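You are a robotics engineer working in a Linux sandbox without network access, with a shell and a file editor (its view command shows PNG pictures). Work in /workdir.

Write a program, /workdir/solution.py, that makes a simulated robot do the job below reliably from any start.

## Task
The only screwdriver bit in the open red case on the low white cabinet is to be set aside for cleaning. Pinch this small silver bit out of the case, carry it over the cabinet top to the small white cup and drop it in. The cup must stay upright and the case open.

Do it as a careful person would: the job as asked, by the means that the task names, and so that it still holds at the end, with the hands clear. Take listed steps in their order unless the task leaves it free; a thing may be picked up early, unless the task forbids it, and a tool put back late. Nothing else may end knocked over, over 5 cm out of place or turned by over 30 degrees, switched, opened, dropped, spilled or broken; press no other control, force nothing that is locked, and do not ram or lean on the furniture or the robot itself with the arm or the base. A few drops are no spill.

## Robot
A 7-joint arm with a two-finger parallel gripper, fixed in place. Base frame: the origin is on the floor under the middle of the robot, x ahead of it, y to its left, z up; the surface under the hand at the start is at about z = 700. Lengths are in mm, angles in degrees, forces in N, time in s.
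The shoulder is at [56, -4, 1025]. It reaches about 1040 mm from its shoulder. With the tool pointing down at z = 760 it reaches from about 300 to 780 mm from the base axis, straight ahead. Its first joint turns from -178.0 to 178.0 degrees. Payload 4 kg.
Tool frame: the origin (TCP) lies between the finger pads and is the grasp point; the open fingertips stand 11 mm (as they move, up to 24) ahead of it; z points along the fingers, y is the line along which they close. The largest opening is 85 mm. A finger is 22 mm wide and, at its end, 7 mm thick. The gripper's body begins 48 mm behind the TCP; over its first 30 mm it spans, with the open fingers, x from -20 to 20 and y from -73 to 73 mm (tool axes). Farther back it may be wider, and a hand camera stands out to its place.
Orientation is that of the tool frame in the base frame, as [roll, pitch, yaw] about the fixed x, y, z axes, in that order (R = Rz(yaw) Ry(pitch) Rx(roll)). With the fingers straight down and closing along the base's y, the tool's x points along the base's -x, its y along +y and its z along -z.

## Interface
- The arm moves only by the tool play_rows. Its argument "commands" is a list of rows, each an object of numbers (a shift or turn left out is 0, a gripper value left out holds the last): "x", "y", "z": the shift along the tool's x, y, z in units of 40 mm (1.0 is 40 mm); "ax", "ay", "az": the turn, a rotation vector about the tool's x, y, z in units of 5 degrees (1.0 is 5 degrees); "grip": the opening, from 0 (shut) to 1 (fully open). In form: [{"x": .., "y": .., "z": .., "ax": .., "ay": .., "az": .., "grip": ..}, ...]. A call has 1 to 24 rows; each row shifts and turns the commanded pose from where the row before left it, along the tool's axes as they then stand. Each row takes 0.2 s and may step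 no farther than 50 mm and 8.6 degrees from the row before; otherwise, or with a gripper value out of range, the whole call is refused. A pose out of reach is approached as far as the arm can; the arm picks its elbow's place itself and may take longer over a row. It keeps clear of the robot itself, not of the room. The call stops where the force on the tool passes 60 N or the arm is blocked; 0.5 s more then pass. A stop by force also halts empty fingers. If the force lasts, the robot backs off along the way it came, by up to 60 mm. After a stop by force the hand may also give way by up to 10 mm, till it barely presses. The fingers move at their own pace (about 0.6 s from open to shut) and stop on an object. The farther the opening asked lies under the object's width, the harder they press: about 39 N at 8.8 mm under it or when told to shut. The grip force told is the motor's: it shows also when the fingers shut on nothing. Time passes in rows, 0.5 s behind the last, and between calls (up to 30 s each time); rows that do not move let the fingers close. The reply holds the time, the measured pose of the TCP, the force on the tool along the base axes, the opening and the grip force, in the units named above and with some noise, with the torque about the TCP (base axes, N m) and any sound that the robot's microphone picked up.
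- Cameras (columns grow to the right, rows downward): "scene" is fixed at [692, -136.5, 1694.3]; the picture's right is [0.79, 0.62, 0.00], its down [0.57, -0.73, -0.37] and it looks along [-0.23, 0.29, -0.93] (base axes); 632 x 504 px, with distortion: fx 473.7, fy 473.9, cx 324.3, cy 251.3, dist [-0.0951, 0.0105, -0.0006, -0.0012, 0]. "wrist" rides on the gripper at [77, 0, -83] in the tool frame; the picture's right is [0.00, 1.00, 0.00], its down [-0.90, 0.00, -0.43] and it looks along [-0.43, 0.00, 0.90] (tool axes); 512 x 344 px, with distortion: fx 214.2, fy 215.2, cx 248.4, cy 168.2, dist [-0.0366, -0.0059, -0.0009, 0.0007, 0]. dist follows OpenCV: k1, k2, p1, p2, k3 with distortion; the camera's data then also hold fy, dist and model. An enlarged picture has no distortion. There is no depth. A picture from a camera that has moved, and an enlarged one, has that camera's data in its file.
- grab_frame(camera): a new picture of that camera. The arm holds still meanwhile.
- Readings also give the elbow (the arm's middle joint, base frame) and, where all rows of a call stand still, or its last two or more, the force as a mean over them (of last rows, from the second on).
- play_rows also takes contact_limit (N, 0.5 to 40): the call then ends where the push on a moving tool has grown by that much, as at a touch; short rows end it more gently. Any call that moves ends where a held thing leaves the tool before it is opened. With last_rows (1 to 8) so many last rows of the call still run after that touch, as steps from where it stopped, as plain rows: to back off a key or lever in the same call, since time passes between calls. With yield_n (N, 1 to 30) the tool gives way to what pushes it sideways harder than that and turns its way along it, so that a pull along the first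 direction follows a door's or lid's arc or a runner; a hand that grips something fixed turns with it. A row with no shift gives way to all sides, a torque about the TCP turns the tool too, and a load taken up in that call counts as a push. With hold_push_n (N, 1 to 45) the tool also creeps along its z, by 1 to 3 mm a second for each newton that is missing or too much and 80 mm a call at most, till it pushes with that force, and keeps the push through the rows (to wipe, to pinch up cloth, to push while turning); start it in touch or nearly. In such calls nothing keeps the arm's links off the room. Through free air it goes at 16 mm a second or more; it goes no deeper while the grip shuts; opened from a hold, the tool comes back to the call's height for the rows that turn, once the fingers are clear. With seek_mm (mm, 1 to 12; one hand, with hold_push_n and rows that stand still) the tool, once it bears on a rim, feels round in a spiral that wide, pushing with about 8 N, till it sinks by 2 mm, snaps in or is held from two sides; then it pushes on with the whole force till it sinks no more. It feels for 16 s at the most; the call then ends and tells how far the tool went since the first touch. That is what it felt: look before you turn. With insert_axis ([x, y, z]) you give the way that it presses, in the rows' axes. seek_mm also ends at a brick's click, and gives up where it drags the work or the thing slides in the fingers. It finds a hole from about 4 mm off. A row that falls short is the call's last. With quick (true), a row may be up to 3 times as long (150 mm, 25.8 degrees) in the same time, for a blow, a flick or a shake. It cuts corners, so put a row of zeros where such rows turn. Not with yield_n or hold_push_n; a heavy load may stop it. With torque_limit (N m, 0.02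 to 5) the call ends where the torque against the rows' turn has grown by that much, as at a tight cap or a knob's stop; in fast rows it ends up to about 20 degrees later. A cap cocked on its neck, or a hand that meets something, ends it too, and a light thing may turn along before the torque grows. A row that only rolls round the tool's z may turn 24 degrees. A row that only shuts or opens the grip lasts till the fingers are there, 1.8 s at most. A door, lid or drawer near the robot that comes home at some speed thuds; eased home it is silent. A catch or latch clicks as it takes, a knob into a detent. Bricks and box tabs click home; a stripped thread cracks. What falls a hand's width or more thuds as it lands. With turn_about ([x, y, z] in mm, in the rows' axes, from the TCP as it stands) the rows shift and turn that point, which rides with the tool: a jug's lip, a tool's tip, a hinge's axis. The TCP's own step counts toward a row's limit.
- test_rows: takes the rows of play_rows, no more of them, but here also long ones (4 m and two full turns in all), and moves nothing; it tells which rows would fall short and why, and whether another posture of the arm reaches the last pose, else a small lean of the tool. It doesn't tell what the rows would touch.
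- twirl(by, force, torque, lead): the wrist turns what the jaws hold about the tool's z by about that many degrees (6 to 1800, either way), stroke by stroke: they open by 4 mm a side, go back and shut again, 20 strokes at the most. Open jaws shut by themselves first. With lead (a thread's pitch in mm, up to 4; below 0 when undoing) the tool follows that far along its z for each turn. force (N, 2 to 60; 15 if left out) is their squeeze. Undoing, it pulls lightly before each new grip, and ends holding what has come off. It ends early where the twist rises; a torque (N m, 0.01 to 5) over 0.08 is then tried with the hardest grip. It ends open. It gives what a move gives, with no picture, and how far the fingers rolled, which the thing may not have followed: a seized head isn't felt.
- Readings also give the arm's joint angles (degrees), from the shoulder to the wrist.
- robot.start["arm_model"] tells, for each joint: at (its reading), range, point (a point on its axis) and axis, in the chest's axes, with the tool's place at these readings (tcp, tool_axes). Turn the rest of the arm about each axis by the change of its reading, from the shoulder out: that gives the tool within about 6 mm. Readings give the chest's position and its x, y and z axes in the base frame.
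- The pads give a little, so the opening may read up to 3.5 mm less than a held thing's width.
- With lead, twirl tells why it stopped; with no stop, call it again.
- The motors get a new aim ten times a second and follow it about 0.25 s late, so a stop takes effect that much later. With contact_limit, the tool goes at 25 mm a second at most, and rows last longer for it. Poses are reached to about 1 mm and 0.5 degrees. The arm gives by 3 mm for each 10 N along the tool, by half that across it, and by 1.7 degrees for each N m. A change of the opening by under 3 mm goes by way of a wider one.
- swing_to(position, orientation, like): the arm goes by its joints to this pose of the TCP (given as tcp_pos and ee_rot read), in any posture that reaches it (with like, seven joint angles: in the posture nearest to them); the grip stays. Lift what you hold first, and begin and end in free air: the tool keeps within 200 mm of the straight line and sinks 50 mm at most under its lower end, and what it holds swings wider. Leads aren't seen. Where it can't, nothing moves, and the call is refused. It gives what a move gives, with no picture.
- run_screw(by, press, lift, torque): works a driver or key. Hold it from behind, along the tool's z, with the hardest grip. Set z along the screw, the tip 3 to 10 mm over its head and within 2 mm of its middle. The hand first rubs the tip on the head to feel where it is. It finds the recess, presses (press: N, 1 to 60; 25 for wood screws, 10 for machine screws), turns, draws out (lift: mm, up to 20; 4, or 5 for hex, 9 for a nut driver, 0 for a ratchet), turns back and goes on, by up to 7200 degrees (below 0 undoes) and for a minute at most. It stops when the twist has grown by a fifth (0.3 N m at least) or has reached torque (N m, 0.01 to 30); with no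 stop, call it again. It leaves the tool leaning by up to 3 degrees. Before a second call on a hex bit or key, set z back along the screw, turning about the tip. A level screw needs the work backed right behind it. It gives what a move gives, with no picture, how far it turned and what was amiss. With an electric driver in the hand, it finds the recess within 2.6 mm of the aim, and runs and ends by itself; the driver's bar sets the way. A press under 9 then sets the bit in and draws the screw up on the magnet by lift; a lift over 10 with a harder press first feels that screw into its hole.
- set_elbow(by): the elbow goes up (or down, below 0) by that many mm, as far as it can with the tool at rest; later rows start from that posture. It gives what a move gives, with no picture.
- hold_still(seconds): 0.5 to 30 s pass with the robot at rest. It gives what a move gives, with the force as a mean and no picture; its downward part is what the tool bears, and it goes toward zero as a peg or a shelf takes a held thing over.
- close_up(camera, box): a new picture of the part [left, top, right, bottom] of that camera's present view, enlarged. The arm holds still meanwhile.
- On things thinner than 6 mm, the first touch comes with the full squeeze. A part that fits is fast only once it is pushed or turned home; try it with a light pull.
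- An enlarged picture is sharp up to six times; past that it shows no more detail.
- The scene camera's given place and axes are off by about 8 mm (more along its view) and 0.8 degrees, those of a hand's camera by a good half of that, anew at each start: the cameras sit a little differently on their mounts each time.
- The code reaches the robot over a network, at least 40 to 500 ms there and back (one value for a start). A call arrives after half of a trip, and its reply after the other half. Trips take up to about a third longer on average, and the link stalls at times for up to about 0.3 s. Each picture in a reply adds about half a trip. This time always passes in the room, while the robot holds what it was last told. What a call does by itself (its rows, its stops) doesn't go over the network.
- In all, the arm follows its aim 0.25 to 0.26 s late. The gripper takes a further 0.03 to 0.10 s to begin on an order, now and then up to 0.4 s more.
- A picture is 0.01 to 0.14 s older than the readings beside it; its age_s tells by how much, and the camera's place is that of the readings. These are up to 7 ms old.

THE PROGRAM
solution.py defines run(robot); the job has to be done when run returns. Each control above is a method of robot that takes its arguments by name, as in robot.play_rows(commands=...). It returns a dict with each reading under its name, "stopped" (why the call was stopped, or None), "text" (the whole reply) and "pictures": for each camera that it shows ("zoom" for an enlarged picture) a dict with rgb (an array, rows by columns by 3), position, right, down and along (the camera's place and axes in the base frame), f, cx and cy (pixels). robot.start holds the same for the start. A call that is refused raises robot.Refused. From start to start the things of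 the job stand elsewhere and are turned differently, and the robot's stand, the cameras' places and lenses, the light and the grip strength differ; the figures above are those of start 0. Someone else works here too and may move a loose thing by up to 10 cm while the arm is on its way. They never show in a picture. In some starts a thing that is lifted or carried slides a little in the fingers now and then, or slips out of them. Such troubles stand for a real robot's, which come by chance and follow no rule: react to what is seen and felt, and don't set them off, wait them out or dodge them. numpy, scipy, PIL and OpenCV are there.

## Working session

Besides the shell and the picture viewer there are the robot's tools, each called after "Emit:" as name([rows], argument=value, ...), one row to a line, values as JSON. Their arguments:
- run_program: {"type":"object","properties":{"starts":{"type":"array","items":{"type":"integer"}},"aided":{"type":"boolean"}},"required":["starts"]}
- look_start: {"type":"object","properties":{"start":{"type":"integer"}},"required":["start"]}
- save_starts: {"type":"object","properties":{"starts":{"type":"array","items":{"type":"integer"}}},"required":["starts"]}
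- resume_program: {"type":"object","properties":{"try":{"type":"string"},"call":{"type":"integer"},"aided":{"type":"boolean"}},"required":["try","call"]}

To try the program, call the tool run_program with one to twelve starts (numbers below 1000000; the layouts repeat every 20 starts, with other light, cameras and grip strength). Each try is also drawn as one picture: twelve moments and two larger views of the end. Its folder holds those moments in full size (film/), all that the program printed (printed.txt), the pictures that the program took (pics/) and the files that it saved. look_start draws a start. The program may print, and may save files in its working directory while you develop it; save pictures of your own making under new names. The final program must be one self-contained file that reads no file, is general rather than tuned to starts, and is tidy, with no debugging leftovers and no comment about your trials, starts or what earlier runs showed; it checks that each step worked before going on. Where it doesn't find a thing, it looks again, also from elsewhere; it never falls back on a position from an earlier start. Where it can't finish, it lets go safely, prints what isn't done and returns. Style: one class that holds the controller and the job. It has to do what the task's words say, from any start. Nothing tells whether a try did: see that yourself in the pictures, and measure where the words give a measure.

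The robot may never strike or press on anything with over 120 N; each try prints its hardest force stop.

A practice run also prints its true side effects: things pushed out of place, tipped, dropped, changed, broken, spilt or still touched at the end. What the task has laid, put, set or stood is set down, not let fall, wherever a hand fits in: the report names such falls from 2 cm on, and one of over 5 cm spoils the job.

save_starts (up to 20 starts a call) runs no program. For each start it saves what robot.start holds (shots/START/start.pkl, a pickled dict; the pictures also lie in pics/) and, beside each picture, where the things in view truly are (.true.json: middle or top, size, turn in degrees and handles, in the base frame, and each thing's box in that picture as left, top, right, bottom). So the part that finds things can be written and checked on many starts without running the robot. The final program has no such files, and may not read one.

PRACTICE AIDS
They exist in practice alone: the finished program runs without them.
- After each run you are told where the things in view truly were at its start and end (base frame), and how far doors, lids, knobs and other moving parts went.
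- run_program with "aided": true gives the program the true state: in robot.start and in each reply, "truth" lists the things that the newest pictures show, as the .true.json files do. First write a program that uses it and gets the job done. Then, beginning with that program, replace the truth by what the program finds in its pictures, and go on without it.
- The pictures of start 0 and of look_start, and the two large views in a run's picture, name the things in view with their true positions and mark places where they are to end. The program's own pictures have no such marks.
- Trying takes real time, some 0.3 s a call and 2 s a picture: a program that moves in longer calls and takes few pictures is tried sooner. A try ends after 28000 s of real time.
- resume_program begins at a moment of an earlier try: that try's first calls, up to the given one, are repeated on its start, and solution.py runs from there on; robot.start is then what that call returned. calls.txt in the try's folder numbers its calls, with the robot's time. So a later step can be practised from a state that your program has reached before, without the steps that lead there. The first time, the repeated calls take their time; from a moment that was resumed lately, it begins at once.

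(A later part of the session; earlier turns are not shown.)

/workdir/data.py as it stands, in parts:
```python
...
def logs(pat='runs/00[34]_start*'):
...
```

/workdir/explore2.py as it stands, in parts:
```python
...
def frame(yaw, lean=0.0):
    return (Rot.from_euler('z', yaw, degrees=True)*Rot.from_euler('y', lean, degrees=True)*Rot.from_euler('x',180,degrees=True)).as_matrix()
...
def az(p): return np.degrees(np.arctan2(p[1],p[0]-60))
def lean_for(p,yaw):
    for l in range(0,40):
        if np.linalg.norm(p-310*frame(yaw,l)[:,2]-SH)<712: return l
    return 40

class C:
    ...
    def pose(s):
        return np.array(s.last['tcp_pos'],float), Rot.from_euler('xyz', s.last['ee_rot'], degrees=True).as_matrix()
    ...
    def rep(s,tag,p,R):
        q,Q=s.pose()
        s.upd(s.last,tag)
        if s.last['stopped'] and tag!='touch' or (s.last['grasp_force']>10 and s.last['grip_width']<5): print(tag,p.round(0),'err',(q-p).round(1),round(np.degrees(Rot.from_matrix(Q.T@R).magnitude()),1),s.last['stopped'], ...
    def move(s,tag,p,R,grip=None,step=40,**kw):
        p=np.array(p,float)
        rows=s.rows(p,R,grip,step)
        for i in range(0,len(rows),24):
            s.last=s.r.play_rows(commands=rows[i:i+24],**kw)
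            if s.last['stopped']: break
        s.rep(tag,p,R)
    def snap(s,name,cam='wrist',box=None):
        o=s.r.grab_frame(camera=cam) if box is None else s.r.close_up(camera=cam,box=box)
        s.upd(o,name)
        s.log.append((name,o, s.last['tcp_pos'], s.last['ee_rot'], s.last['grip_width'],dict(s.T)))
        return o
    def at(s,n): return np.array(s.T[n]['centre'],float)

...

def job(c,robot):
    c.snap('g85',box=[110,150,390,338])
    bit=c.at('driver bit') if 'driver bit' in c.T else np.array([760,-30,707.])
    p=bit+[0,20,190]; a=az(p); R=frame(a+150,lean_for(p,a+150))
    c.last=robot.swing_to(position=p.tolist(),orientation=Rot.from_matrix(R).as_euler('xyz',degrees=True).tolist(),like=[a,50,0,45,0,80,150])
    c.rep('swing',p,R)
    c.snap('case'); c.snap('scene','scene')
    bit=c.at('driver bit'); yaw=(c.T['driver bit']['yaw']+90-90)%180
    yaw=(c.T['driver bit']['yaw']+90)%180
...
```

```bash
cd /workdir; cat > vis.py <<'E'
import cv2
import numpy as np
from scipy.ndimage import map_coordinates
from scipy.optimize import least_squares
from scipy.spatial.transform import Rotation

TOP = 700.0
CUP_HEIGHT, CUP_RADIUS = 78.0, 35.5
CASE_HALF = np.array([70.0, 35.0])
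CASE_HEIGHT, CASE_FLOOR = 20.0, 4.0
HINGE_OUT, HINGE_UP, LID_WIDTH, LID_OPEN = 36.5, 21.0, 72.0, 120.0
PAD_HALF, STRIP_IN, STRIP_OUT, STRIP_LENGTH = 11.0, 1.6, 6.6, 34.0
STRIP_DZ = 0.0

def axes_of(pic):
    return np.array([pic["right"], pic["down"], pic["along"]], float)

def project(pic, points):
    local = (np.asarray(points, float) - pic["position"]) @ axes_of(pic).T
    depth = np.maximum(local[..., 2], 1e-3)
    x, y = local[..., 0] / depth, local[..., 1] / depth
    k1, k2, p1, p2, k3 = pic.get("dist", np.zeros(5))
    r2 = np.minimum(x * x + y * y, 3.5)
    gain = 1 + r2 * (k1 + r2 * (k2 + r2 * k3))
    near = r2 < 3.5
    u = x * gain + near * (2 * p1 * x * y + p2 * (r2 + 2 * x * x))
    v = y * gain + near * (2 * p2 * x * y + p1 * (r2 + 2 * y * y))
    return np.stack([pic["cx"] + pic["f"] * u, pic["cy"] + pic.get("fy", pic["f"]) * v], -1)

def sample(image, pixels):
    return map_coordinates(image, [pixels[..., 1], pixels[..., 0]], order=1, mode="nearest")

def plane_view(pic, centre, half, step):
    offsets = np.arange(-half, half + step / 2, step)
    x, y = np.meshgrid(centre[0] + offsets, centre[1] + offsets)
    grid = np.dstack([x, y, np.full_like(x, centre[2])])
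    pixels = np.clip(project(pic, grid), -9, 9999).astype(np.float32)
    rows, columns = pic["rgb"].shape[:2]
    seen = np.all((pixels >= 1) & (pixels <= [columns - 2, rows - 2]), axis=2)
    view = cv2.remap(pic["rgb"].astype(np.float32), pixels, None, cv2.INTER_LINEAR, borderMode=cv2.BORDER_REPLICATE)
    return view, seen, grid

def redness(rgb):
    rgb = rgb.astype(np.float32)
    return (rgb[..., 0] - rgb[..., 1]) / (rgb[..., 0] + 12)

def blur(image, sigma):
    return cv2.GaussianBlur(image, (0, 0), sigma)

def peaks(score, radius, count):
    score = score.copy()
    for _ in range(count):
        row, column = np.unravel_index(np.argmax(score), score.shape)
        yield row, column
        cv2.circle(score, (int(column), int(row)), int(radius), -9.0, -1)

def cup_candidates(pic, centre, half, count=5):
    step = 2.0
    view, seen, grid = plane_view(pic, [centre[0], centre[1], TOP + CUP_HEIGHT], half, step)
    light = blur(np.log(view.mean(2) + 10), 1.5)
    light[~seen] = np.nan
    margin = int(CUP_RADIUS * 1.3 / step) + 1
    padded = np.pad(light, margin, constant_values=np.nan)
    n = len(light)
    def ring(radius):
        angles = np.linspace(0, 2 * np.pi, 20, endpoint=False)
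        shifts = margin + np.rint(radius / step * np.c_[np.sin(angles), np.cos(angles)]).astype(int)
        return np.array([padded[a:a + n, b:b + n] for a, b in shifts])
    outside, wall = ring(CUP_RADIUS + 3), ring(CUP_RADIUS - 11)
    contrast = np.nan_to_num(np.clip(outside - wall, -0.15, 0.2)).mean(0) / 0.2
    return [(float(contrast[r, c]), grid[r, c]) for r, c in peaks(contrast, CUP_RADIUS / step, count)]

def fit_rim(pic, guess):
    step, half = 0.5, CUP_RADIUS + 20
    view, seen, grid = plane_view(pic, guess, half, step)
    coarse = max(0.5, 0.6 * np.linalg.norm(guess - pic["position"]) / pic["f"])
    light = blur(np.log(view + 10), coarse / step)
    gy, gx = np.gradient(light, axis=(0, 1))
    gx, gy = gx * coarse / step, gy * coarse / step
    soft = (gx ** 2 + gy ** 2).sum(2) + 3 * 0.008 ** 2
    cos2 = ((gx ** 2 - gy ** 2).sum(2) / soft * seen).astype(np.float32)
    sin2 = ((2 * gx * gy).sum(2) / soft * seen).astype(np.float32)
    size = int((CUP_RADIUS + 4) / step)
    y, x = np.mgrid[-size:size + 1, -size:size + 1] * step
    angle = np.arctan2(y, x)
    band = np.exp(-0.5 * ((np.hypot(x, y) - CUP_RADIUS + 0.8) / 1.2) ** 2)
    band /= band.sum()
    score = sum(cv2.matchTemplate(field, (band * wave(2 * angle)).astype(np.float32), cv2.TM_CCORR) for field, wave in ((cos2, np.cos), (sin2, np.sin)))
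    row, column = np.unravel_index(np.argmax(score), score.shape)
    return float(score[row, column]), grid[row + size, column + size]
E
cat > t_cup.py <<'E'
from vis import *; from data import *; import json,sys
D=logs()
S=[]
for i in range(20):
    s=pickle.load(open(f'shots/{i}/start.pkl','rb'))
    T={t['name']:t for c in ['scene','wrist'] for t in json.load(open(f'shots/{i}/pics/000_{c}.true.json'))['things']}
    S.append((f's{i}',s['pictures']['scene'],T['small white cup']['centre']))
for n,d in D.items(): S.append((f'm{n}',d['scene']['pic'],d['scene']['T']['small white cup']['centre']))
for n,p,c in S:
    out=[]
    for a,g in cup_candidates(p,[550,100],600):
        b,q=fit_rim(p,g); out.append((a,b,np.linalg.norm(q[:2]-c[:2])))
    print(n,' | '.join('%s%.2f %.2f %3.0f'%('*' if e<35 else ' ',a,b,e) for a,b,e in out))
E
time python3 t_cup.py
```

```text
s0  1.00 0.47 217 | *1.00 0.81   9 |  0.99 0.38 151 |  0.98 0.55 177 |  0.93 0.35 589
s1  1.00 0.45 391 | *1.00 0.70   4 |  0.98 0.42 187 |  0.95 0.43 211 |  0.79 0.15 823
s2 *1.00 0.81  13 |  0.99 0.45 245 |  0.98 0.33 233 |  0.92 0.42 414 |  0.82 0.27 299
s3  1.00 0.50 222 | *1.00 0.83  21 |  0.98 0.43 223 |  0.84 0.33 451 |  0.83 0.29 480
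s4 *1.00 0.79  11 |  0.90 0.32 670 |  0.89 0.28 395 |  0.85 0.23 229 |  0.84 0.36 516
s5  1.00 0.65 464 | *1.00 0.93   9 |  0.97 0.39  96 |  0.97 0.50 124 |  0.87 0.34 461
s6 *1.00 0.91   1 |  0.96 0.47 239 |  0.91 0.36 248 |  0.91 0.33 451 |  0.84 0.28 525
s7  1.00 0.21 494 | *1.00 0.82   0 |  0.91 0.47 215 |  0.91 0.42 236 |  0.91 0.23 136
s8  1.00 0.24 447 | *1.00 0.76  17 |  0.90 0.42 212 |  0.88 0.39 215 |  0.85 0.11 750
s9 *1.00 0.77   4 |  0.91 0.32 276 |  0.90 0.20 231 |  0.87 0.19 396 |  0.84 0.30 323
s10  1.00 0.43 442 | *1.00 0.78  11 |  0.99 0.20 453 |  0.97 0.42 179 |  0.96 0.42 174
s11 *1.00 0.79  18 |  0.91 0.36 218 |  0.88 0.41 222 |  0.88 0.25 610 |  0.88 0.21 414
s12 *1.00 0.75   5 |  0.98 0.52 189 |  0.97 0.36 199 |  0.89 0.44 480 |  0.82 0.19 591
s13  1.00 0.58 450 | *1.00 0.76  20 |  0.93 0.36 110 |  0.92 0.46  90 |  0.82 0.11 674
s14 *1.00 0.83  10 |  0.95 0.40 691 |  0.94 0.51 241 |  0.93 0.40 239 |  0.88 0.39 768
s15 *1.00 0.80  22 |  0.94 0.23 284 |  0.93 0.49 469 |  0.91 0.29 377 |  0.85 0.19 585
s16 *1.00 0.87  21 |  0.99 0.26 879 |  0.94 0.51 440 |  0.93 0.44 440 |  0.87 0.41 826
s17 *1.00 0.78   9 |  0.97 0.35 381 |  0.97 0.60 364 |  0.85 0.17 606 |  0.82 0.21 937
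s18 *1.00 0.79  19 |  0.99 0.35 359 |  0.99 0.52 354 |  0.85 0.22 850 |  0.80 0.24 890
s19 *1.00 0.76  10 |  0.99 0.33  84 |  0.96 0.26 172 |  0.95 0.39 137 |  0.95 0.47  95
m1 *1.00 0.74   5 |  0.98 0.44 188 |  0.96 0.43 211 |  0.95 0.31 257 |  0.93 0.34 764
m2 *1.00 0.80  13 |  0.98 0.36 232 |  0.98 0.44 245 |  0.92 0.43 414 |  0.90 0.61 291
m3 *1.00 0.83  21 |  0.97 0.47 231 |  0.89 0.28 203 |  0.84 0.32 451 |  0.84 0.21 207
m4 *1.00 0.80  11 |  0.93 0.52 361 |  0.93 0.40 386 |  0.89 0.23 588 |  0.84 0.34 649
m5  1.00 0.65 465 | *1.00 0.92  10 |  0.85 0.22 384 |  0.81 0.34 395 |  0.77 0.30 262
m6 *1.00 0.91   2 |  0.92 0.44 243 |  0.92 0.32 451 |  0.84 0.29 207 |  0.82 0.38 388
m7 *1.00 0.81   0 |  0.98 0.56 670 |  0.92 0.02 412 |  0.92 0.17 475 |  0.91 0.43 235
m8 *1.00 0.76  17 |  0.90 0.42 212 |  0.89 0.39 216 |  0.85 0.45 575 |  0.82 0.34 423
m9 *1.00 0.77   3 |  0.95 0.24 389 |  0.91 0.44 249 |  0.90 0.39 235 |  0.90 0.20 231
m10 *1.00 0.78  11 |  0.97 0.43 179 |  0.96 0.43 174 |  0.90 0.38 338 |  0.82 0.15 284
m11 *1.00 0.78  19 |  0.91 0.43 216 |  0.88 0.41 222 |  0.88 0.23 316 |  0.85 0.45 634
m12 *1.00 0.76   5 |  0.98 0.53 188 |  0.98 0.34 199 |  0.97 0.27 472 |  0.83 0.24 648
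m13  1.00 0.45 450 | *1.00 0.77  20 |  0.96 0.54 393 |  0.94 0.38 119 |  0.93 0.28 331
m14 *1.00 0.82   9 |  0.94 0.52 241 |  0.93 0.40 237 |  0.85 0.08 275 |  0.83 0.35 472
m15 *1.00 0.79  21 |  0.92 0.42 446 |  0.85 0.27 707 |  0.83 0.24 451 |  0.83 0.25 743
m16 *1.00 0.87  21 |  0.94 0.48 526 |  0.94 0.50 440 |  0.93 0.45 440 |  0.85 0.15 430
m17 *1.00 0.77   9 |  0.98 0.37 380 |  0.96 0.59 363 |  0.91 0.28 935 |  0.89 0.45 556
m18 *1.00 0.78  19 |  0.99 0.37 364 |  0.99 0.53 354 |  0.85 0.23 581 |  0.82 -0.05 445
m19 *1.00 0.76  11 |  0.94 0.36 148 |  0.93 0.48  95 |  0.90 0.23 538 |  0.87 0.18 303
m20 *1.00 0.72   8 |  0.98 0.43 114 |  0.97 0.39 171 |  0.94 0.39 476 |  0.80 0.13 442
m21 *1.00 0.82  19 |  0.99 0.39 180 |  0.98 0.47 378 |  0.97 0.40 195 |  0.92 0.24 218
m22 *1.00 0.80  14 |  0.96 0.29 424 |  0.96 0.38 235 |  0.96 0.34 225 |  0.85 0.28 285
m23 *1.00 0.82  15 |  0.98 0.26 366 |  0.91 0.36 405 |  0.85 0.26 412 |  0.82 0.29 419
m24 *1.00 0.76   7 |  0.98 0.24 661 |  0.96 0.46 597 |  0.91 0.38 376 |  0.90 0.33 612
real	0m14.744s
user	0m12.078s
sys	0m2.952s
```

```bash
cd /workdir; cat >> vis.py <<'E'

def remounted(pic, mount):
    axes = axes_of(pic)
    turned = Rotation.from_rotvec(np.radians(mount[3:])).as_matrix() @ axes
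    return dict(pic, position=pic["position"] + mount[:3] @ axes, right=turned[0], down=turned[1], along=turned[2])

def tip_ahead(opening):
    return float(np.interp(opening, [0, 20, 40, 60, 85], [24.0, 23.8, 22.0, 18.5, 10.7]))

def strip_edges(opening):
    tip = tip_ahead(opening) + STRIP_DZ
    root = tip - STRIP_LENGTH
    edges = []
    for side in (-1, 1):
        inner, outer = side * (opening / 2 + STRIP_IN), side * (opening / 2 + STRIP_OUT)
        edges += [(inner, z, side, 0) for z in np.linspace(root + 2, tip - 2, 10)]
        edges += [(outer, z, -side, 0) for z in np.linspace(root + 3, tip - 12, 8)]
        for y in np.linspace(inner + side, outer - side, 4):
            edges += [(y, root, 0, 2), (y, tip, 0, -2)]
    edges = np.array(edges)
    return np.c_[np.full(len(edges), PAD_HALF), edges[:, :2]], np.c_[np.zeros(len(edges)), edges[:, 2:]]

def fit_mount(shots):
    views = []
    for pic, tcp, axes, opening in shots:
        points, inward = strip_edges(opening)
        light = blur(np.log(pic["rgb"][..., 1].astype(np.float32) + 10), 0.8)
        views.append((pic, light, tcp + points @ axes.T, inward @ axes.T, inward[:, 2] < 0))
    span = np.arange(-16, 16.1, 1.0)
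    shifts = np.stack(np.meshgrid(span, span, span), -1).reshape(-1, 3)
    score = 0
    for pic, light, points, inward, at_tip in views:
        moved = points[~at_tip] - (shifts @ axes_of(pic))[:, None]
        inside, outside = (sample(light, project(pic, moved + s * inward[~at_tip])) for s in (1, -1))
        score = score + np.clip(inside - outside, -0.4, 0.4).mean(1) / 0.4 / len(views)
    mount = np.r_[shifts[np.argmax(score)], 0, 0, 0]
    for span in (2.0, 1.2):
        found = []
        for pic, light, points, inward, at_tip in views:
            steps = np.linspace(-span, span, 41)[None, :, None]
            pixels = project(remounted(pic, mount), points[:, None] + inward[:, None] * steps)
            rise = np.gradient(np.exp(sample(light, pixels)), axis=1)
            rise[at_tip] = np.abs(rise[at_tip])
            across = pixels[:, -1] - pixels[:, 0]
            across = np.c_[across[:, 0] * (np.abs(inward[:, 0]) >= 0), across[:, 1]]
            found.append((pixels[np.arange(len(points)), rise.argmax(1)]))
        def misses(guess):
            parts = [guess[:3] / 4.0, guess[3:] / 0.4]
            for (pic, _, points, inward, _), pixels, shot in zip(views, found, shots):
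                pic = remounted(pic, guess)
                rays = np.c_[(pixels - [pic["cx"], pic["cy"]]) / pic["f"], np.ones(len(pixels))] @ axes_of(pic)
                facing = shot[2][:, 0]
                hits = pic["position"] + rays * (((points - pic["position"]) @ facing) / (rays @ facing))[:, None]
                parts.append(((hits - points) * inward).sum(1) / (inward ** 2).sum(1) / 0.2)
            return np.concatenate(parts)
        mount = least_squares(misses, mount, loss="soft_l1").x
    return float(score.max()), mount

def heading(degrees):
    return np.array([np.cos(np.radians(degrees)), np.sin(np.radians(degrees)), 0.0])

def case_to_base(case, local):
    """case = x, y, heading of the lid side"""
    return [case[0], case[1], TOP] + np.asarray(local, float) @ np.array([heading(case[2] + 90), heading(case[2]), [0, 0, 1]])

def case_shapes(case):
    a, b = CASE_HALF
    tray = [[x, y, z] for x in (-a, a) for y in (-b, b) for z in (1, CASE_HEIGHT)]
    lean = np.radians(180 - case[3])
    lid = [[x, HINGE_OUT + w * np.cos(lean), HINGE_UP + w * np.sin(lean)] for x in (-a, a) for w in (2, LID_WIDTH)]
    return case_to_base(case, tray), case_to_base(case, lid)

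def on_plane(pic, pixel, height):
    matrix = np.array([[pic["f"], 0, pic["cx"]], [0, pic.get("fy", pic["f"]), pic["cy"]], [0, 0, 1]])
    flat = cv2.undistortPoints(np.array([[pixel]], float), matrix, np.array(pic.get("dist", np.zeros(5)), float))
    ray = np.r_[flat.ravel(), 1] @ axes_of(pic)
    return pic["position"] + ray * (height - pic["position"][2]) / min(ray[2], -1e-3)

def fit_case(pic):
    red = (redness(blur(pic["rgb"], 0.7)) > 0.42) & (pic["rgb"][..., 0] > 45)
    count, labels, stats, centres = cv2.connectedComponentsWithStats(cv2.dilate(red.astype(np.uint8), np.ones((7, 7))))
    results = []
    for label in 1 + np.argsort(-stats[1:, 4])[:4]:
        middle = on_plane(pic, centres[label], TOP + 30)
        if stats[label, 4] < 300 or np.linalg.norm(middle[:2]) > 1200:
            continue
        scale = min(1.0, np.linalg.norm(middle - pic["position"]) / pic["f"] / 1.5) * 2
        corner = stats[label, :2] - 30 / scale
        size = ((stats[label, 2:4] * scale) + 60).astype(int)
        warp = np.c_[np.eye(2) * scale, -corner * scale]
        blob = cv2.warpAffine((red & (labels == label)).astype(np.float32), warp, tuple(map(int, size)))
        def overlap(case):
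            drawn = np.zeros(blob.shape, np.uint8)
            for shape in case_shapes(case):
                outline = np.clip((project(pic, shape) - corner) * scale, -2000, 2000)
                cv2.fillConvexPoly(drawn, cv2.convexHull((outline * 16).astype(np.int32)), 255, cv2.LINE_AA, 4)
            drawn = drawn.astype(np.float32) / 255
            common = float((drawn * blob).sum())
            return common / (drawn.sum() + blob.sum() - common)
        def climb(case, steps):
            best = overlap(case)
            for step in steps:
                better = True
                while better:
                    better = False
                    for change in np.r_[np.eye(4), -np.eye(4)] * step * [1, 1, 1, step < 2]:
                        value = overlap(case + change)
                        if value > best:
                            best, case, better = value, case + change, True
            return best, case
        tries = [climb(np.r_[(middle - 25 * heading(a))[:2], a, LID_OPEN], (8, 4)) for a in range(0, 360, 45)]
        results.append(climb(max(tries, key=lambda t: t[0])[1], (2, 1, 0.5)))
    return max(results, key=lambda t: t[0], default=(0.0, None))

def bar_response(field, step, length, width, gap):
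    size = int((length / 2 + gap + 3) / step)
    y, x = np.mgrid[-size:size + 1, -size:size + 1] * step
    best = np.full(field.shape, -9.0, np.float32); angle = np.zeros(field.shape)
    for a in range(0, 180, 10):
        c, s, _ = heading(a)
        along, across = x * c + y * s, y * c - x * s
        def mean(mask): return cv2.filter2D(field, -1, (mask / mask.sum()).astype(np.float32))
        core = mean((abs(along) < length / 2) & (abs(across) < width / 2))
        sides = [mean((abs(along) < length / 2) & (abs(k * across - width / 2 - gap - 1) < 1)) for k in (-1, 1)]
        ends = [mean((abs(across) < width / 2) & (abs(k * along - length / 2 - gap - 1.5) < 1)) for k in (-1, 1)]
        value = core - np.max(sides + ends, axis=0)
        angle[value > best] = a
        best = np.maximum(best, value)
    return best, angle

def bit_on_red(pic, centre, half):
    step = 0.5
    view, seen, grid = plane_view(pic, [centre[0], centre[1], TOP + CASE_FLOOR + 5], half, step)
    field = -redness(view)
    best, angle = bar_response(field, step, 15, 4, 2.5)
    best[~seen] = -9
    r, c = np.unravel_index(np.argmax(best), best.shape)
    level = field[r, c] - best[r, c] * 0.5
    n, lab = cv2.connectedComponents((blur(field, 0.8) > level).astype(np.uint8))
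    pts = grid[lab == lab[r, c]]
    w, v = np.linalg.eigh(np.cov(pts[:, :2].T))
    return best[r, c], grid[r, c], angle[r, c], pts.mean(0), np.degrees(np.arctan2(v[1, 1], v[0, 1])) % 180, np.sqrt(12 * w)
E
cat > t_all.py <<'E'
from vis import *; import vis; from data import *; import json,sys,time
np.set_printoptions(precision=1,suppress=True,linewidth=200)
D=logs()
def shot(e): return e['pic'],e['tcp'],Rotation.from_euler('xyz',e['rot'],degrees=True).as_matrix(),e['g']
vis.STRIP_DZ=float(sys.argv[1]); vis.PAD_HALF=float(sys.argv[2])
E=[]
for n,d in D.items():
    t=time.time(); sc,m=fit_mount([shot(d['g85']),shot(d['b90'])]); t1=time.time()-t
    row=[]; s=[]
    for k in ['case','b90','b48']:
        e=d[k]; b=np.array(e['T']['driver bit']['centre']); r=bit_on_red(remounted(e['pic'],m),b+[2,2,0],22)
        dd=r[3]-b; row+= [dd@heading(146),dd@heading(56),r[4]-146]; s.append(r[0])
    for k in ['cup120','cup85','check']:
        e=d[k]; c=np.array(e['T']['small white cup']['centre'])+[0,0,39]; q,g=fit_rim(remounted(e['pic'],m),c+[5,-5,0])
        dd=(g-c)@shot(e)[2]; row+=[dd[0],dd[1]]; s.append(q)
    E.append(row)
    if len(sys.argv)>3: print(n,'%.2f'%sc,m,np.array(row),np.round(s,2).tolist(),r[5])
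print(np.mean(E,0)); print(np.std(E,0))
E
time python3 t_all.py 0 11 v; python3 t_all.py -3 11
```

```text
1 1.00 [ 3.8 -4.8  0.6  0.1 -0.5 -0.2] [ 3.1  0.7  0.   4.3  0.6  0.4  5.   0.6  0.1 -0.6 -0.4 -0.1 -0.5 -0.1 -0.5] [0.42, 0.55, 0.51, 0.52, 0.45, 0.73] [ 4.4 16.8]
2 1.00 [ 8.  -0.2  1.  -0.   0.6 -0.3] [ 5.8 -0.7 -0.4  4.6 -0.   0.2  5.6  0.2  0.1 10.3  7.5  0.4 -1.   0.   0. ] [0.45, 0.52, 0.53, 0.53, 0.44, 0.67] [ 4.9 17.5]
3 1.00 [ 5.2 -4.6 -0.   0.2 -0.3  0.2] [ 6.1  0.2  0.1  5.4  0.2  2.2  6.1  0.1  1.3  1.  -0.   1.5 -0.5 -0.  -0.5] [0.39, 0.47, 0.49, 0.56, 0.43, 0.74] [ 5.  17.5]
4 1.00 [-4.3  0.3  1.9  1.6  0.3  0.2] [ 0.8  0.4  0.3  2.7  0.5  0.4  3.4  0.4  1.3 -2.1 -0.1 -1.6  0.1 -1.3 -0.9] [0.41, 0.51, 0.55, 0.57, 0.53, 0.72] [ 5.1 17.8]
5 1.00 [  3.6   3.8 -11.4  -0.1   0.5  -0.3] [ 5.9 -0.2 -1.   5.  -0.2 -0.5  5.   0.1  0.5 12.   6.5  0.4 -1.1  0.9 -1.1] [0.41, 0.54, 0.55, 0.39, 0.37, 0.54] [ 4.8 18.1]
6 1.00 [-1.1  4.1  5.2  0.3  0.2 -0.7] [ 6.1 -0.9 -0.1  4.9 -0.3  0.4  5.8  0.1  0.6  1.  -0.6  1.  -0.1  0.5 -0. ] [0.38, 0.46, 0.49, 0.58, 0.5, 0.7] [ 5.  17.1]
7 1.00 [-0.5 -1.5  5.   0.6 -0.1 -0.3] [ 2.8 -0.6 -0.5  4.2 -0.3  0.4  4.9 -0.7  0.6  0.   0.  -0.1  0.5 -0.5 -0.1] [0.38, 0.5, 0.51, 0.52, 0.5, 0.69] [ 4.8 17.2]
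8 1.00 [ 0.4  0.  -1.6 -0.4 -0.4 -0.1] [ 6.1  0.2  0.6  5.7  0.1  1.4  5.6  0.3  1.2 11.   0.5  0.5 -1.  -0.  -1.5] [0.36, 0.46, 0.5, 0.55, 0.47, 0.69] [ 4.9 17.4]
9 1.00 [-3.1 -0.7  5.2  0.4  0.1 -0.1] [ 4.7 -1.1 -0.2  4.3 -0.3  0.8  5.  -0.4 -0.2 11.1  1.3 -0.  -0.5 -0.5  0.5] [0.44, 0.49, 0.51, 0.54, 0.44, 0.72] [ 5. 17.]
10 1.00 [-0.1  0.4  1.3 -0.2  0.1  0.2] [ 5.7 -1.5 -0.4  5.6 -0.4  0.3  5.7  0.1  0.6 11.   0.3  1.  -0.1 -0.5 -0.5] [0.39, 0.52, 0.52, 0.52, 0.39, 0.73] [ 4.7 17.1]
11 1.00 [-0.7 -2.1 -3.9  0.4  0.  -0.1] [ 1.  -0.2  0.   3.3 -0.1  0.7  4.5 -0.   1.1 11.   0.3 -0.6 -1.  -1.1 -0.9] [0.38, 0.46, 0.51, 0.56, 0.45, 0.71] [ 4.9 17.4]
12 0.98 [ 0.2  2.4  7.8 -1.8 -0.4  0.4] [ 9.7 -2.   0.3  6.8 -0.6  1.9  7.  -0.8  0.3 11.3 -2.9  1.5 -0.3  1.2 -1.9] [0.42, 0.53, 0.57, 0.44, 0.32, 0.69] [ 4.8 17. ]
13 1.00 [-0.9 -2.   2.8 -0.2  0.1  0.4] [ 7.4 -0.6  0.8  5.5 -0.1  1.2  6.1  0.  -0.1 10.   3.4  0.5 -0.5  0.   0.5] [0.38, 0.49, 0.54, 0.47, 0.42, 0.69] [ 5.  17.2]
14 1.00 [-3.3  0.7  5.7  0.6 -0.4 -0.3] [ 3.3 -1.4  0.5  4.3 -0.6  0.7  4.6 -0.4  0.5 10.5  5.6  0.  -1.5 -0.5 -1. ] [0.41, 0.51, 0.52, 0.49, 0.42, 0.71] [ 4.9 17.5]
15 1.00 [-3.   5.1  7.9 -0.4 -0.1 -0.1] [ 4.9 -0.3  0.3  4.9 -0.1  0.7  4.6  0.3  0.2 -1.  -0.2  0.2 -1.  -0.4 -0.6] [0.39, 0.5, 0.51, 0.67, 0.41, 0.5] [ 5.1 17.5]
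16 1.00 [ 0.1 -2.6  7.2  0.1 -0.2 -0.2] [ 4.6 -0.1  0.8  4.7 -0.1  0.8  4.9  0.2  0.3  0.1 -1.5  0.6 -1.   0.1 -1. ] [0.4, 0.48, 0.49, 0.59, 0.51, 0.48] [ 4.8 17.4]
17 1.00 [ 1.6 -4.  -3.1 -0.6 -0.8  0.2] [ 4.9  1.5  0.6  5.2  0.9  1.4  5.1  0.7  0.9 10.5  4.5  1.5  0.2  1.1 -0.3] [0.41, 0.5, 0.55, 0.54, 0.44, 0.67] [ 4.8 17.4]
18 1.00 [ 1.5 -2.4  0.4  0.3  0.2 -0.2] [ 3.7 -1.4 -0.4  4.2 -0.1  0.1  5.5 -0.3 -0.4  9.5 -3.4  1.  -0.4  0.5 -0.4] [0.35, 0.47, 0.46, 0.57, 0.41, 0.71] [ 5.  16.9]
19 1.00 [-1.4  0.8  1.4 -0.2 -0.2  0.2] [ 5.1  0.2  0.7  5.3  0.3  1.1  5.5  0.4  0.6 10.7  5.6  1.  -0.4  0.  -0.5] [0.42, 0.49, 0.52, 0.48, 0.41, 0.68] [ 5.  17.1]
20 1.00 [-1.5 -0.4 -0.5  0.4  0.4 -0.5] [ 4.4  0.3 -0.9  4.9  0.4 -0.7  5.5  0.5 -0.1 -0.9 -0.6  0.6 -0.4 -0.5 -0.1] [0.43, 0.51, 0.53, 0.5, 0.46, 0.65] [ 4.7 17.2]
21 0.99 [ 4.2 -5.8  7.6  0.1 -0.2  0.4] [ 4.4  0.9  0.6  4.9  1.2  1.   5.3  0.6  0.5  0.1  0.5 -0.1 -0.5 -0.6 -0.4] [0.47, 0.5, 0.48, 0.59, 0.46, 0.74] [ 4.4 16.6]
22 1.00 [ 4.1 -2.5  5.1  0.3  0.4  0. ] [ 4.6 -0.4  1.   4.7  0.2 -0.1  5.6  0.2  0.5 11.2  2.   0.9 -1.1  0.   0. ] [0.36, 0.49, 0.49, 0.51, 0.46, 0.72] [ 4.6 17.4]
23 1.00 [-3.9 -3.4  4.9  0.   0.3 -0.2] [ 4.1 -0.9 -0.1  4.  -0.2  0.3  4.7  0.1 -0.7  7.9 -2.7  0.5 -1.  -0.5  0. ] [0.44, 0.51, 0.49, 0.55, 0.45, 0.71] [ 4.7 17. ]
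24 1.00 [-1.3 -0.2  8.5  0.4  0.1  0.8] [ 4.3 -0.   0.4  5.1  0.2  1.1  5.1  0.2  0.9  7.8  3.7  0.1 -0.5 -0.3 -0.6] [0.39, 0.5, 0.48, 0.58, 0.42, 0.72] [ 4.9 17.8]
[ 4.7 -0.3  0.1  4.8  0.   0.7  5.3  0.1  0.4  6.4  1.2  0.4 -0.6 -0.1 -0.5]
[1.8 0.8 0.5 0.8 0.4 0.7 0.7 0.4 0.5 5.3 2.9 0.7 0.5 0.6 0.6]
[ 3.9 -0.5  0.1  3.4  0.   0.6  3.5  0.1  0.4  3.7  1.  -0.8 -0.5 -0.6 -0.5]
[1.8 0.8 0.5 0.8 0.4 0.7 0.7 0.4 0.6 5.4 2.5 0.8 0.5 0.6 0.6]
real	0m46.418s
user	0m38.560s
sys	0m8.072s
```

```bash
cd /workdir; cat > t_case.py <<'E'
from vis import *; import vis; from data import *; import json,sys,time
np.set_printoptions(precision=1,suppress=True,linewidth=200)
D=logs()
def shot(e): return e['pic'],e['tcp'],Rotation.from_euler('xyz',e['rot'],degrees=True).as_matrix(),e['g']
for n,d in D.items():
    b=np.array(d['b48']['T']['driver bit']['centre']); tr=np.r_[b[:2]+[29.2,29.8],-45,120]
    sc,m=fit_mount([shot(d['g85']),shot(d['b90'])])
    t=time.time(); q,c=fit_case(remounted(d['case']['pic'],m)); t=time.time()-t
    c=c-tr; c[2]=(c[2]+180)%360-180
    o=''
    if n<20:
        s=pickle.load(open(f'shots/{n}/start.pkl','rb')); q2,c2=fit_case(s['pictures']['scene']); c2=c2-tr; c2[2]=(c2[2]+180)%360-180; o='%.2f %s'%(q2,c2)
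    print(n,'%.2f %.2fs'%(q,t),c,o)
E
python3 t_case.py
```

```text
1 0.91 0.26s [ 0.6  1.7 -0.5 -4.5] 0.94 [ 3.3 -4.8 -0.5 -1.5]
2 0.91 0.28s [-1.7  1.2 -0.5 -3.5] 0.93 [ 2.7 -6.3  0.   0.5]
3 0.92 0.39s [-2.7  2.8  0.   0. ] 0.91 [-11.5  18.8   0.    0. ]
4 0.92 0.25s [ 3.4 -0.5  0.  -3.5] 0.89 [-0.6 -5.2  0.5 -2. ]
5 0.90 0.36s [-0.2  1.5 -1.  -5. ] 0.91 [-2.2 -6.3 -0.5  1. ]
6 0.91 0.31s [-2.7  1.1 -0.5 -2. ] 0.87 [-1.1 -6.  -1.   0.5]
7 0.92 0.30s [ 1.  -0.3 -0.5 -3. ] 0.77 [-6.6  6.   0.5 -0.5]
8 0.91 0.25s [-1.2  3.1  0.  -2.5] 0.83 [-18.9  -8.2   1.   -0.5]
9 0.92 0.23s [-1.8  0.5 -0.5 -1. ] 0.90 [-5.1  2.2 -0.5  0.5]
10 0.91 0.24s [-2.6  1.5 -0.5 -2. ] 0.92 [ 6.6 -6.4  0.5 -2. ]
11 0.92 0.24s [ 1.6 -0.  -0.5 -2.5] 0.70 [15.4 -4.9  0.5 -4.5]
12 0.89 0.26s [-6.   4.2  1.  -4. ] 0.91 [ 5.3 -4.  -1.  -0.5]
13 0.89 0.23s [-1.6  2.5 -0.5 -4.5] 0.92 [-15.7  -7.    0.   -1.5]
14 0.91 0.24s [-0.7  0.1  0.  -3. ] 0.91 [-7.2 -1.2  0.   0. ]
15 0.91 0.25s [-0.7  1.2 -0.5 -3. ] 0.87 [  3.2 -16.4   0.   -0.5]
16 0.92 0.42s [-1.7  2.2  0.  -1. ] 0.80 [-17.1   7.8   0.   -1.5]
17 0.91 0.25s [-0.4  3.7  0.5 -3.5] 0.93 [ 0.1  4.7  0.  -0.5]
18 0.92 0.37s [-0.9 -0.8 -0.5 -2. ] 0.93 [ -9.8 -12.5  -1.   -2.5]
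19 0.91 0.22s [-2.3  1.8  0.5 -2. ] 0.91 [16.3  6.5 -2.  -0.5]
20 0.91 0.26s [ 0.6  1.1 -1.  -5. ] 
21 0.92 0.26s [-0.1  2.4  0.  -1. ] 
22 0.92 0.36s [-2.1  0.7 -0.5 -1.5] 
23 0.91 0.35s [-0.7  0.4 -1.  -2. ] 
24 0.92 0.39s [-1.1  1.4  0.  -2. ] 
```

```bash
cd /workdir; python3 - <<'E'
s=open('explore2.py').read()
s=s[:s.index('def job(c,robot):')]+'''
def pick(c,robot,i):
    bit=c.at('driver bit'); a=az(bit)
    p=bit+[0,0,150]; R=frame(a+150,lean_for(p,a+150))
    c.move('look',p,R,grip=20)
    c.snap(f'look{i}')
    bit=c.at('driver bit'); t=c.T['driver bit']; print(i,t['centre'],t['yaw'],t['tilt'])
    yaw=(t['yaw']+90-a+10)%180-10+a
    R=frame(yaw,lean_for(bit+[0,0,60],yaw))
    c.move('b90',bit-R[:,2]*90,R,grip=20,step=25)
    c.snap(f'b90_{i}',box=[148,100,348,290])
    c.move('b48',bit-R[:,2]*48,R)
    c.snap(f'b48_{i}',box=[168,140,328,280])
    c.move('touch',bit-R[:,2]*14,R,step=4,contact_limit=2)
    p,Q=c.pose(); print('  touch',p-bit)
    c.last=robot.play_rows(commands=[{'grip':0}]); c.rep('shut',p,Q)
    c.move('lift',p+[0,0,60],R,step=15); print('  w',c.last['grip_width'])
    return c.last['grip_width']>3

def job(c,robot):
    rng=np.random.default_rng(int(abs(robot.start['tcp_pos'][0]*10)))
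    bit=c.at('driver bit') if 'driver bit' in c.T else np.array([760,-30,707.])
    p=bit+[0,20,190]; a=az(p); R=frame(a+150,lean_for(p,a+150))
    c.last=robot.swing_to(position=p.tolist(),orientation=Rot.from_matrix(R).as_euler('xyz',degrees=True).tolist(),like=[a,50,0,45,0,80,150])
    c.snap('case'); c.snap('g85',box=[110,150,390,338]); c.snap('scene','scene')
    home=c.at('driver bit'); cup=c.at('small white cup'); coil=home+[-132,42,0]
    d=(cup-home)[:2]; d=np.r_[d/np.linalg.norm(d),0]
    spots=[home+[15,15,0], cup-d*rng.uniform(60,130), coil+np.r_[rng.uniform(-40,40,2),0], coil+[rng.uniform(20,60),rng.uniform(80,100),0]]
    for i,q in enumerate(spots):
        if not pick(c,robot,i): return
        p=np.r_[q[:2],rng.uniform(780,830)]; a=az(p); yaw=a+rng.uniform(100,170)
        c.move('up',np.r_[c.pose()[0][:2],830],c.pose()[1])
        c.move('to',np.r_[p[:2],830],frame(yaw,lean_for(p+[0,0,40],yaw)),step=25)
        c.move('to',p,frame(yaw,lean_for(p,yaw)),step=25)
        c.last=robot.play_rows(commands=[{'grip':20/85},{},{},{}]); print('drop',p.round(),[l for l in c.last['text'].split('\\n') if 'sound' in l or 'thud' in l or 'hear' in l])
        c.snap(f'drop{i}')
        c.move('up',p+[0,0,60],frame(yaw,lean_for(p+[0,0,60],yaw)))
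        c.snap(f'scene{i}','scene')
    pick(c,robot,4)
'''
open('solution.py','w').write(s); open('explore3.py','w').write(s)
E
```

```text
(no output)
```

Emit:
run_program(starts=[3,5,7,11,12,14,18,20], aided=true)

```text
start 3: the program ran to its end; ended at 92 s after 77 calls; force stops 0; side effects: none; picture: runs/005_start3/film.png
truly, at the start (base frame, mm): driver bit middle [739.0, -37.0, 707.0], turned -124.0 degrees; small white cup middle [558.0, 271.0, 739.0], turned -33.0 degrees; power brick middle [382.0, 117.0, 715.0], turned -135.0 degrees
truly, at the end (base frame, mm): driver bit middle [646.0, 105.0, 703.0], turned 46.0 degrees; small white cup middle [558.0, 271.0, 739.0], turned -33.0 degrees; coiled cable middle [605.0, 5.0, 708.0]; bit case middle [768.0, -7.0, 710.0], turned -135.0 degrees; bit case lid middle [808.0, -47.0, 752.0], turned to 120.0 degrees (shut 0.0, open 120.0); power brick middle [382.0, 117.0, 715.0], turned -135.0 degrees; drive cable middle [507.0, -117.0, 608.0]; thin lead middle [443.0, -56.0, 582.0]
truly, parts that move: bit case lid turns from 0 (shut) to 120 (open) degrees: 120 at the start, 120 to 120 on the way, 120 at the end
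0 [739.0, -37.0, 707.0] -124.0 0
  touch [ 0.4  0.8 21. ]
  w 6.1
drop [754. -22. 796.] []
1 [754.0, -21.0, 707.0] -149.0 0
  touch [-0.8  0.2 21.3]
  w 6.1
drop [603. 194. 800.] []
2 [603.0, 194.0, 703.0] -145.0 0
  touch [-0.5 -0.2 20.9]
  w 6.2
drop [645.  20. 817.] ['heard: thud']
3 [646.0, 20.0, 703.0] -142.0 0
  touch [-0.8 -0.8 21.4]
  w 5.7
drop [628.  94. 809.] []
4 [646.0, 105.0, 703.0] 46.0 180
  touch [ 0.3  0.9 36.7]
shut [646. 106. 740.] err [-0.9  0.5  0. ] 0.0 None 0.0 33.1 [  6  58  -9  72  10  50 120] 90.3 []
lift [646. 106. 800.] err [ 0.1 -0.6  0.7] 0.2 None 0.0 33.1 [  5  53 -10  71   9  57 120] 92.1 []
  w 0.0

start 5: the program ran to its end; ended at 103 s after 77 calls; force stops 0; side effects: none; picture: runs/005_start5/film.png
truly, at the start (base frame, mm): driver bit middle [774.0, -72.0, 707.0], turned -124.0 degrees; small white cup middle [460.0, 164.0, 739.0], turned 48.0 degrees; power brick middle [418.0, 81.0, 715.0], turned -135.0 degrees
truly, at the end (base frame, mm): driver bit middle [659.0, 38.0, 703.0], turned -164.0 degrees; small white cup middle [460.0, 164.0, 739.0], turned 48.0 degrees; coiled cable middle [641.0, -30.0, 708.0]; bit case middle [804.0, -42.0, 710.0], turned -135.0 degrees; bit case lid middle [844.0, -82.0, 752.0], turned to 120.0 degrees (shut 0.0, open 120.0); power brick middle [418.0, 81.0, 715.0], turned -135.0 degrees; drive cable middle [542.0, -152.0, 608.0]; thin lead middle [479.0, -91.0, 582.0]
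truly, parts that move: bit case lid turns from 0 (shut) to 120 (open) degrees: 120 at the start, 120 to 120 on the way, 120 at the end
0 [774.0, -72.0, 707.0] -124.0 0
  touch [-1.1  0.9 21.4]
  w 6.0
drop [789. -57. 784.] []
1 [791.0, -65.0, 707.0] -164.0 0
  touch [-1.8  6.8 23. ]
  w 6.0
drop [523. 117. 781.] []
2 [536.0, 118.0, 703.0] -90.0 0
  touch [ 0.1 -0.6 21.1]
  w 6.3
drop [639. -41. 798.] []
3 [639.0, -41.0, 703.0] -116.0 0
  touch [ 0.5  0.3 21. ]
  w 6.0
drop [665.  54. 824.] ['heard: thud']
4 [659.0, 38.0, 703.0] -164.0 90
  touch [ 0.6 -0.4 30. ]
shut [660.  38. 733.] err [-0.9  0.9 -0.1] 0.0 None 0.0 35.4 [  2  59  -2  71   2  50 101] 100.8 []
lift [660.  38. 793.] err [-0.8 -1.3  0.9] 0.4 None 0.0 35.8 [  2  53  -3  70   2  56 101] 102.6 []
  w 0.0

start 7: the program ran to its end; ended at 46 s after 45 calls; force stops 0; side effects: none; picture: runs/005_start7/film.png
truly, at the start (base frame, mm): driver bit middle [774.0, -1.0, 707.0], turned -124.0 degrees; small white cup middle [531.0, 374.0, 739.0], turned 40.0 degrees; power brick middle [417.0, 152.0, 715.0], turned -135.0 degrees
truly, at the end (base frame, mm): driver bit middle [572.0, 305.0, 703.0], turned 161.0 degrees; small white cup middle [531.0, 374.0, 739.0], turned 40.0 degrees; power brick middle [417.0, 152.0, 715.0], turned -135.0 degrees; coiled cable middle [642.0, 41.0, 708.0]; bit case middle [804.0, 28.0, 710.0], turned -135.0 degrees; thin lead middle [479.0, -20.0, 582.0]; bit case lid middle [843.0, -11.0, 752.0], turned to 120.0 degrees (shut 0.0, open 120.0); drive cable middle [542.0, -81.0, 608.0]
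truly, parts that move: bit case lid turns from 0 (shut) to 120 (open) degrees: 120 at the start, 120 to 120 on the way, 120 at the end
0 [774.0, -1.0, 707.0] -124.0 0
  touch [-1.7 -0.3 21.2]
  w 5.4
drop [789.  14. 820.] ['heard: thud']
1 [793.0, 10.0, 707.0] -115.0 0
  touch [-1.4  0.6 21.8]
  w 5.9
drop [572. 311. 791.] []
2 [570.0, 306.0, 703.0] 164.0 90
  touch [ 0.1  0.3 27.1]
shut [570. 306. 730.] err [ 0.  -0.1 -0.1] 0.6 None 0.0 18.0 [33 58  5 73 -5 49 46] 44.6 []
lift [570. 306. 790.] err [-0.1 -0.3  0.4] 0.3 None 0.0 18.4 [33 53  4 72 -4 55 46] 46.2 []
  w 0.0

start 11: the program ran to its end; ended at 91 s after 77 calls; force stops 0; side effects: none; picture: runs/005_start11/film.png
truly, at the start (base frame, mm): driver bit middle [774.0, -1.0, 707.0], turned -124.0 degrees; small white cup middle [638.0, 287.0, 739.0], turned 42.0 degrees; coiled cable middle [642.0, 41.0, 708.0]; drive cable middle [542.0, -81.0, 608.0]; bit case lid middle [843.0, -11.0, 752.0], turned to 120.0 degrees (shut 0.0, open 120.0); power brick middle [417.0, 152.0, 715.0], turned -135.0 degrees; thin lead middle [479.0, -20.0, 582.0]; bit case middle [803.0, 29.0, 710.0], turned -135.0 degrees
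truly, at the end (base frame, mm): driver bit middle [683.0, 129.0, 703.0], turned -139.0 degrees; small white cup middle [677.0, 335.0, 739.0], turned 41.0 degrees; coiled cable middle [640.0, 39.0, 707.0]; bit case middle [805.0, 30.0, 710.0], turned -135.0 degrees; bit case lid middle [845.0, -10.0, 752.0], turned to 120.0 degrees (shut 0.0, open 120.0); power brick middle [417.0, 152.0, 715.0], turned -135.0 degrees; drive cable middle [542.0, -81.0, 608.0]; thin lead middle [479.0, -20.0, 582.0]
truly, parts that move: bit case lid turns from 0 (shut) to 120 (open) degrees: 120 at the start, 120 to 120 on the way, 120 at the end
0 [774.0, -1.0, 707.0] -124.0 0
  touch [ 0.  -0.8 21.3]
  w 6.0
drop [789.  14. 800.] []
1 [793.0, 14.0, 707.0] -117.0 0
  touch [-2.7  0.4 22. ]
  w 6.2
drop [672. 216. 811.] ['heard: thud']
2 [676.0, 209.0, 703.0] -153.0 0
MOVED b90 small white cup [638.0, 287.0, 739.0] [677.0, 335.0, 739.0] 41.0
  touch [-1.3 -1.  21.4]
  w 6.0
drop [662.  68. 825.] ['heard: thud']
3 [663.0, 68.0, 703.0] -143.0 0
  touch [-1.2  0.3 21.2]
  w 6.0
drop [680. 124. 827.] ['heard: thud']
4 [683.0, 129.0, 703.0] -139.0 90
  touch [-0.6 -0.3 35.5]
shut [682. 129. 738.] err [-0.6  0.2 -0.4] 0.0 None 0.0 19.4 [  6  63 -12  61  13  57 112] 89.2 []
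lift [682. 129. 798.] err [-1.  -0.3 -1.3] 0.4 None 0.0 19.1 [  6  58 -13  60  13  63 112] 90.8 []
  w 0.0

start 12: the program ran to its end; ended at 108 s after 77 calls; force stops 0; side effects: none; picture: runs/005_start12/film.png
truly, at the start (base frame, mm): driver bit middle [774.0, -1.0, 707.0], turned -124.0 degrees; small white cup middle [511.0, 326.0, 739.0], turned -1.0 degrees; coiled cable middle [642.0, 41.0, 708.0]; power brick middle [417.0, 152.0, 715.0], turned -135.0 degrees
truly, at the end (base frame, mm): driver bit middle [660.0, 108.0, 703.0], turned 71.0 degrees; small white cup middle [511.0, 326.0, 739.0], turned -1.0 degrees; coiled cable middle [642.0, 41.0, 708.0]; bit case middle [805.0, 30.0, 710.0], turned -135.0 degrees; bit case lid middle [844.0, -10.0, 752.0], turned to 120.0 degrees (shut 0.0, open 120.0); power brick middle [417.0, 152.0, 715.0], turned -135.0 degrees; drive cable middle [542.0, -81.0, 608.0]; thin lead middle [479.0, -20.0, 582.0]
truly, parts that move: bit case lid turns from 0 (shut) to 120 (open) degrees: 120 at the start, 120 to 120 on the way, 120 at the end
0 [774.0, -1.0, 707.0] -124.0 0
  touch [ 0.2 -0.3 21.3]
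  w 6.1
drop [789.  14. 787.] []
1 [793.0, 12.0, 707.0] -114.0 0
  touch [-0.2  0.4 21.9]
  w 6.0
drop [570. 253. 788.] []
2 [570.0, 254.0, 703.0] -157.0 0
  touch [ 1.9 -0.1 21.3]
  w 5.8
drop [613.  52. 827.] ['heard: thud']
3 [611.0, 53.0, 703.0] -136.0 0
  touch [-0.3  0.9 20.9]
  w 5.8
drop [664. 141. 824.] []
4 [660.0, 108.0, 703.0] 71.0 90
  touch [ 0.3  0.4 29.4]
shut [660. 108. 732.] err [-0.1  0.  -0.1] 0.0 None 0.1 21.2 [  2  61 -18  68  19  53 139] 106.4 []
lift [660. 108. 792.] err [-0.9 -1.4  0.3] 0.2 None 0.1 20.7 [  1  56 -19  67  18  59 139] 108.2 []
  w 0.1

start 14: the program ran to its end; ended at 82 s after 77 calls; force stops 0; side effects: none; picture: runs/005_start14/film.png
truly, at the start (base frame, mm): driver bit middle [774.0, -1.0, 707.0], turned -124.0 degrees; small white cup middle [600.0, 318.0, 739.0], turned 69.0 degrees; coiled cable middle [642.0, 41.0, 708.0]
truly, at the end (base frame, mm): driver bit middle [695.0, 133.0, 703.0], turned -102.0 degrees; small white cup middle [599.0, 318.0, 739.0], turned 69.0 degrees; coiled cable middle [641.0, 39.0, 707.0]; bit case middle [804.0, 28.0, 710.0], turned -135.0 degrees; bit case lid middle [843.0, -12.0, 752.0], turned to 120.0 degrees (shut 0.0, open 120.0); power brick middle [417.0, 152.0, 715.0], turned -135.0 degrees; drive cable middle [542.0, -81.0, 608.0]; thin lead middle [479.0, -20.0, 582.0]
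truly, parts that move: bit case lid turns from 0 (shut) to 120 (open) degrees: 120 at the start, 120 to 120 on the way, 120 at the end
0 [774.0, -1.0, 707.0] -124.0 0
  touch [-1.1 -0.5 21.2]
  w 5.9
drop [789.  14. 812.] ['heard: thud']
1 [791.0, 10.0, 707.0] -152.0 0
  touch [-1.4  2.2 22.4]
  w 6.2
drop [634. 256. 812.] []
2 [634.0, 257.0, 703.0] -106.0 0
  touch [-1.1 -1.2 21.1]
  w 6.4
drop [644.  65. 824.] ['heard: thud']
3 [645.0, 59.0, 703.0] -111.0 0
  touch [-0.4 -0.8 21.2]
  w 5.9
drop [694. 135. 822.] ['heard: thud']
4 [695.0, 133.0, 703.0] -102.0 0
  touch [-0.1  1.1 36.7]
shut [695. 134. 740.] err [0.  0.2 0. ] 0.1 None 0.0 32.8 [  3  66 -23  56  24  62 144] 80.4 []
lift [695. 134. 800.] err [0.  0.7 0.5] 0.1 None 0.0 32.7 [  3  62 -24  54  23  68 144] 82.0 []
  w 0.0

start 18: the program ran to its end; ended at 61 s after 45 calls; force stops 0; side effects: none; picture: runs/005_start18/film.png
truly, at the start (base frame, mm): small white cup middle [623.0, 414.0, 739.0], turned -118.0 degrees
truly, at the end (base frame, mm): driver bit middle [663.0, 304.0, 703.0], turned 135.0 degrees; small white cup middle [623.0, 414.0, 739.0], turned -118.0 degrees; coiled cable middle [642.0, 41.0, 708.0]; power brick middle [417.0, 152.0, 715.0], turned -135.0 degrees; bit case middle [804.0, 28.0, 710.0], turned -135.0 degrees; bit case lid middle [844.0, -11.0, 752.0], turned to 120.0 degrees (shut 0.0, open 120.0); thin lead middle [479.0, -20.0, 582.0]; drive cable middle [542.0, -81.0, 608.0]
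truly, parts that move: bit case lid turns from 0 (shut) to 120 (open) degrees: 120 at the start, 120 to 120 on the way, 120 at the end
0 [774.0, -1.0, 707.0] -124.0 0
  touch [-0.4  1.6 21.1]
  w 5.9
drop [789.  14. 808.] []
1 [792.0, 7.0, 707.0] -155.0 0
  touch [-0.3  3.6 22.7]
  w 6.0
drop [660. 313. 791.] []
2 [664.0, 304.0, 703.0] 179.0 90
  touch [-1.7 -0.3 26.9]
shut [662. 304. 730.] err [ 0.4  0.6 -0.2] 0.2 None 0.0 23.4 [26 69 -2 47  2 64 62] 59.7 []
lift [662. 304. 790.] err [-0.1 -0.1  0.3] 0.2 None 0.0 23.5 [26 64 -2 46  2 70 62] 61.3 []
  w 0.0

start 20: the program ran to its end; ended at 102 s after 77 calls; force stops 0; side effects: none; picture: runs/005_start20/film.png
truly, at the start (base frame, mm): driver bit middle [809.0, -37.0, 707.0], turned -124.0 degrees; small white cup middle [410.0, 266.0, 739.0], turned 106.0 degrees
truly, at the end (base frame, mm): driver bit middle [720.0, 98.0, 703.0], turned 156.0 degrees; small white cup middle [410.0, 266.0, 739.0], turned 106.0 degrees; coiled cable middle [679.0, 5.0, 708.0]; bit case middle [839.0, -8.0, 710.0], turned -135.0 degrees; bit case lid middle [878.0, -47.0, 752.0], turned to 120.0 degrees (shut 0.0, open 120.0); power brick middle [453.0, 117.0, 715.0], turned -135.0 degrees; drive cable middle [577.0, -117.0, 608.0]; thin lead middle [514.0, -56.0, 582.0]
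truly, parts that move: bit case lid turns from 0 (shut) to 120 (open) degrees: 120 at the start, 120 to 120 on the way, 120 at the end
0 [809.0, -37.0, 707.0] -124.0 0
  touch [-3.3  1.7 22.5]
  w 6.2
drop [824. -22. 793.] []
1 [829.0, -27.0, 707.0] -141.0 0
  touch [-4.   5.3 23.1]
  w 6.1
drop [477. 215. 782.] []
2 [484.0, 210.0, 703.0] -121.0 0
  touch [ 0.1  0.4 21. ]
  w 5.8
drop [680.  41. 812.] ['heard: thud']
3 [678.0, 42.0, 703.0] -99.0 0
  touch [ 0.1 -0.2 21. ]
  w 6.3
drop [721.  88. 809.] []
4 [720.0, 98.0, 703.0] 156.0 90
  touch [ 0.6 -1.  33.9]
shut [721.  97. 737.] err [-0.5  0.5  0.4] 0.1 None 0.0 25.6 [ 8 67  0 50  0 63 58] 100.9 []
lift [721.  97. 797.] err [-0.3 -0.5 -0.7] 0.4 None 0.0 25.3 [ 8 62  0 49  1 68 57] 102.4 []
  w 0.0
```

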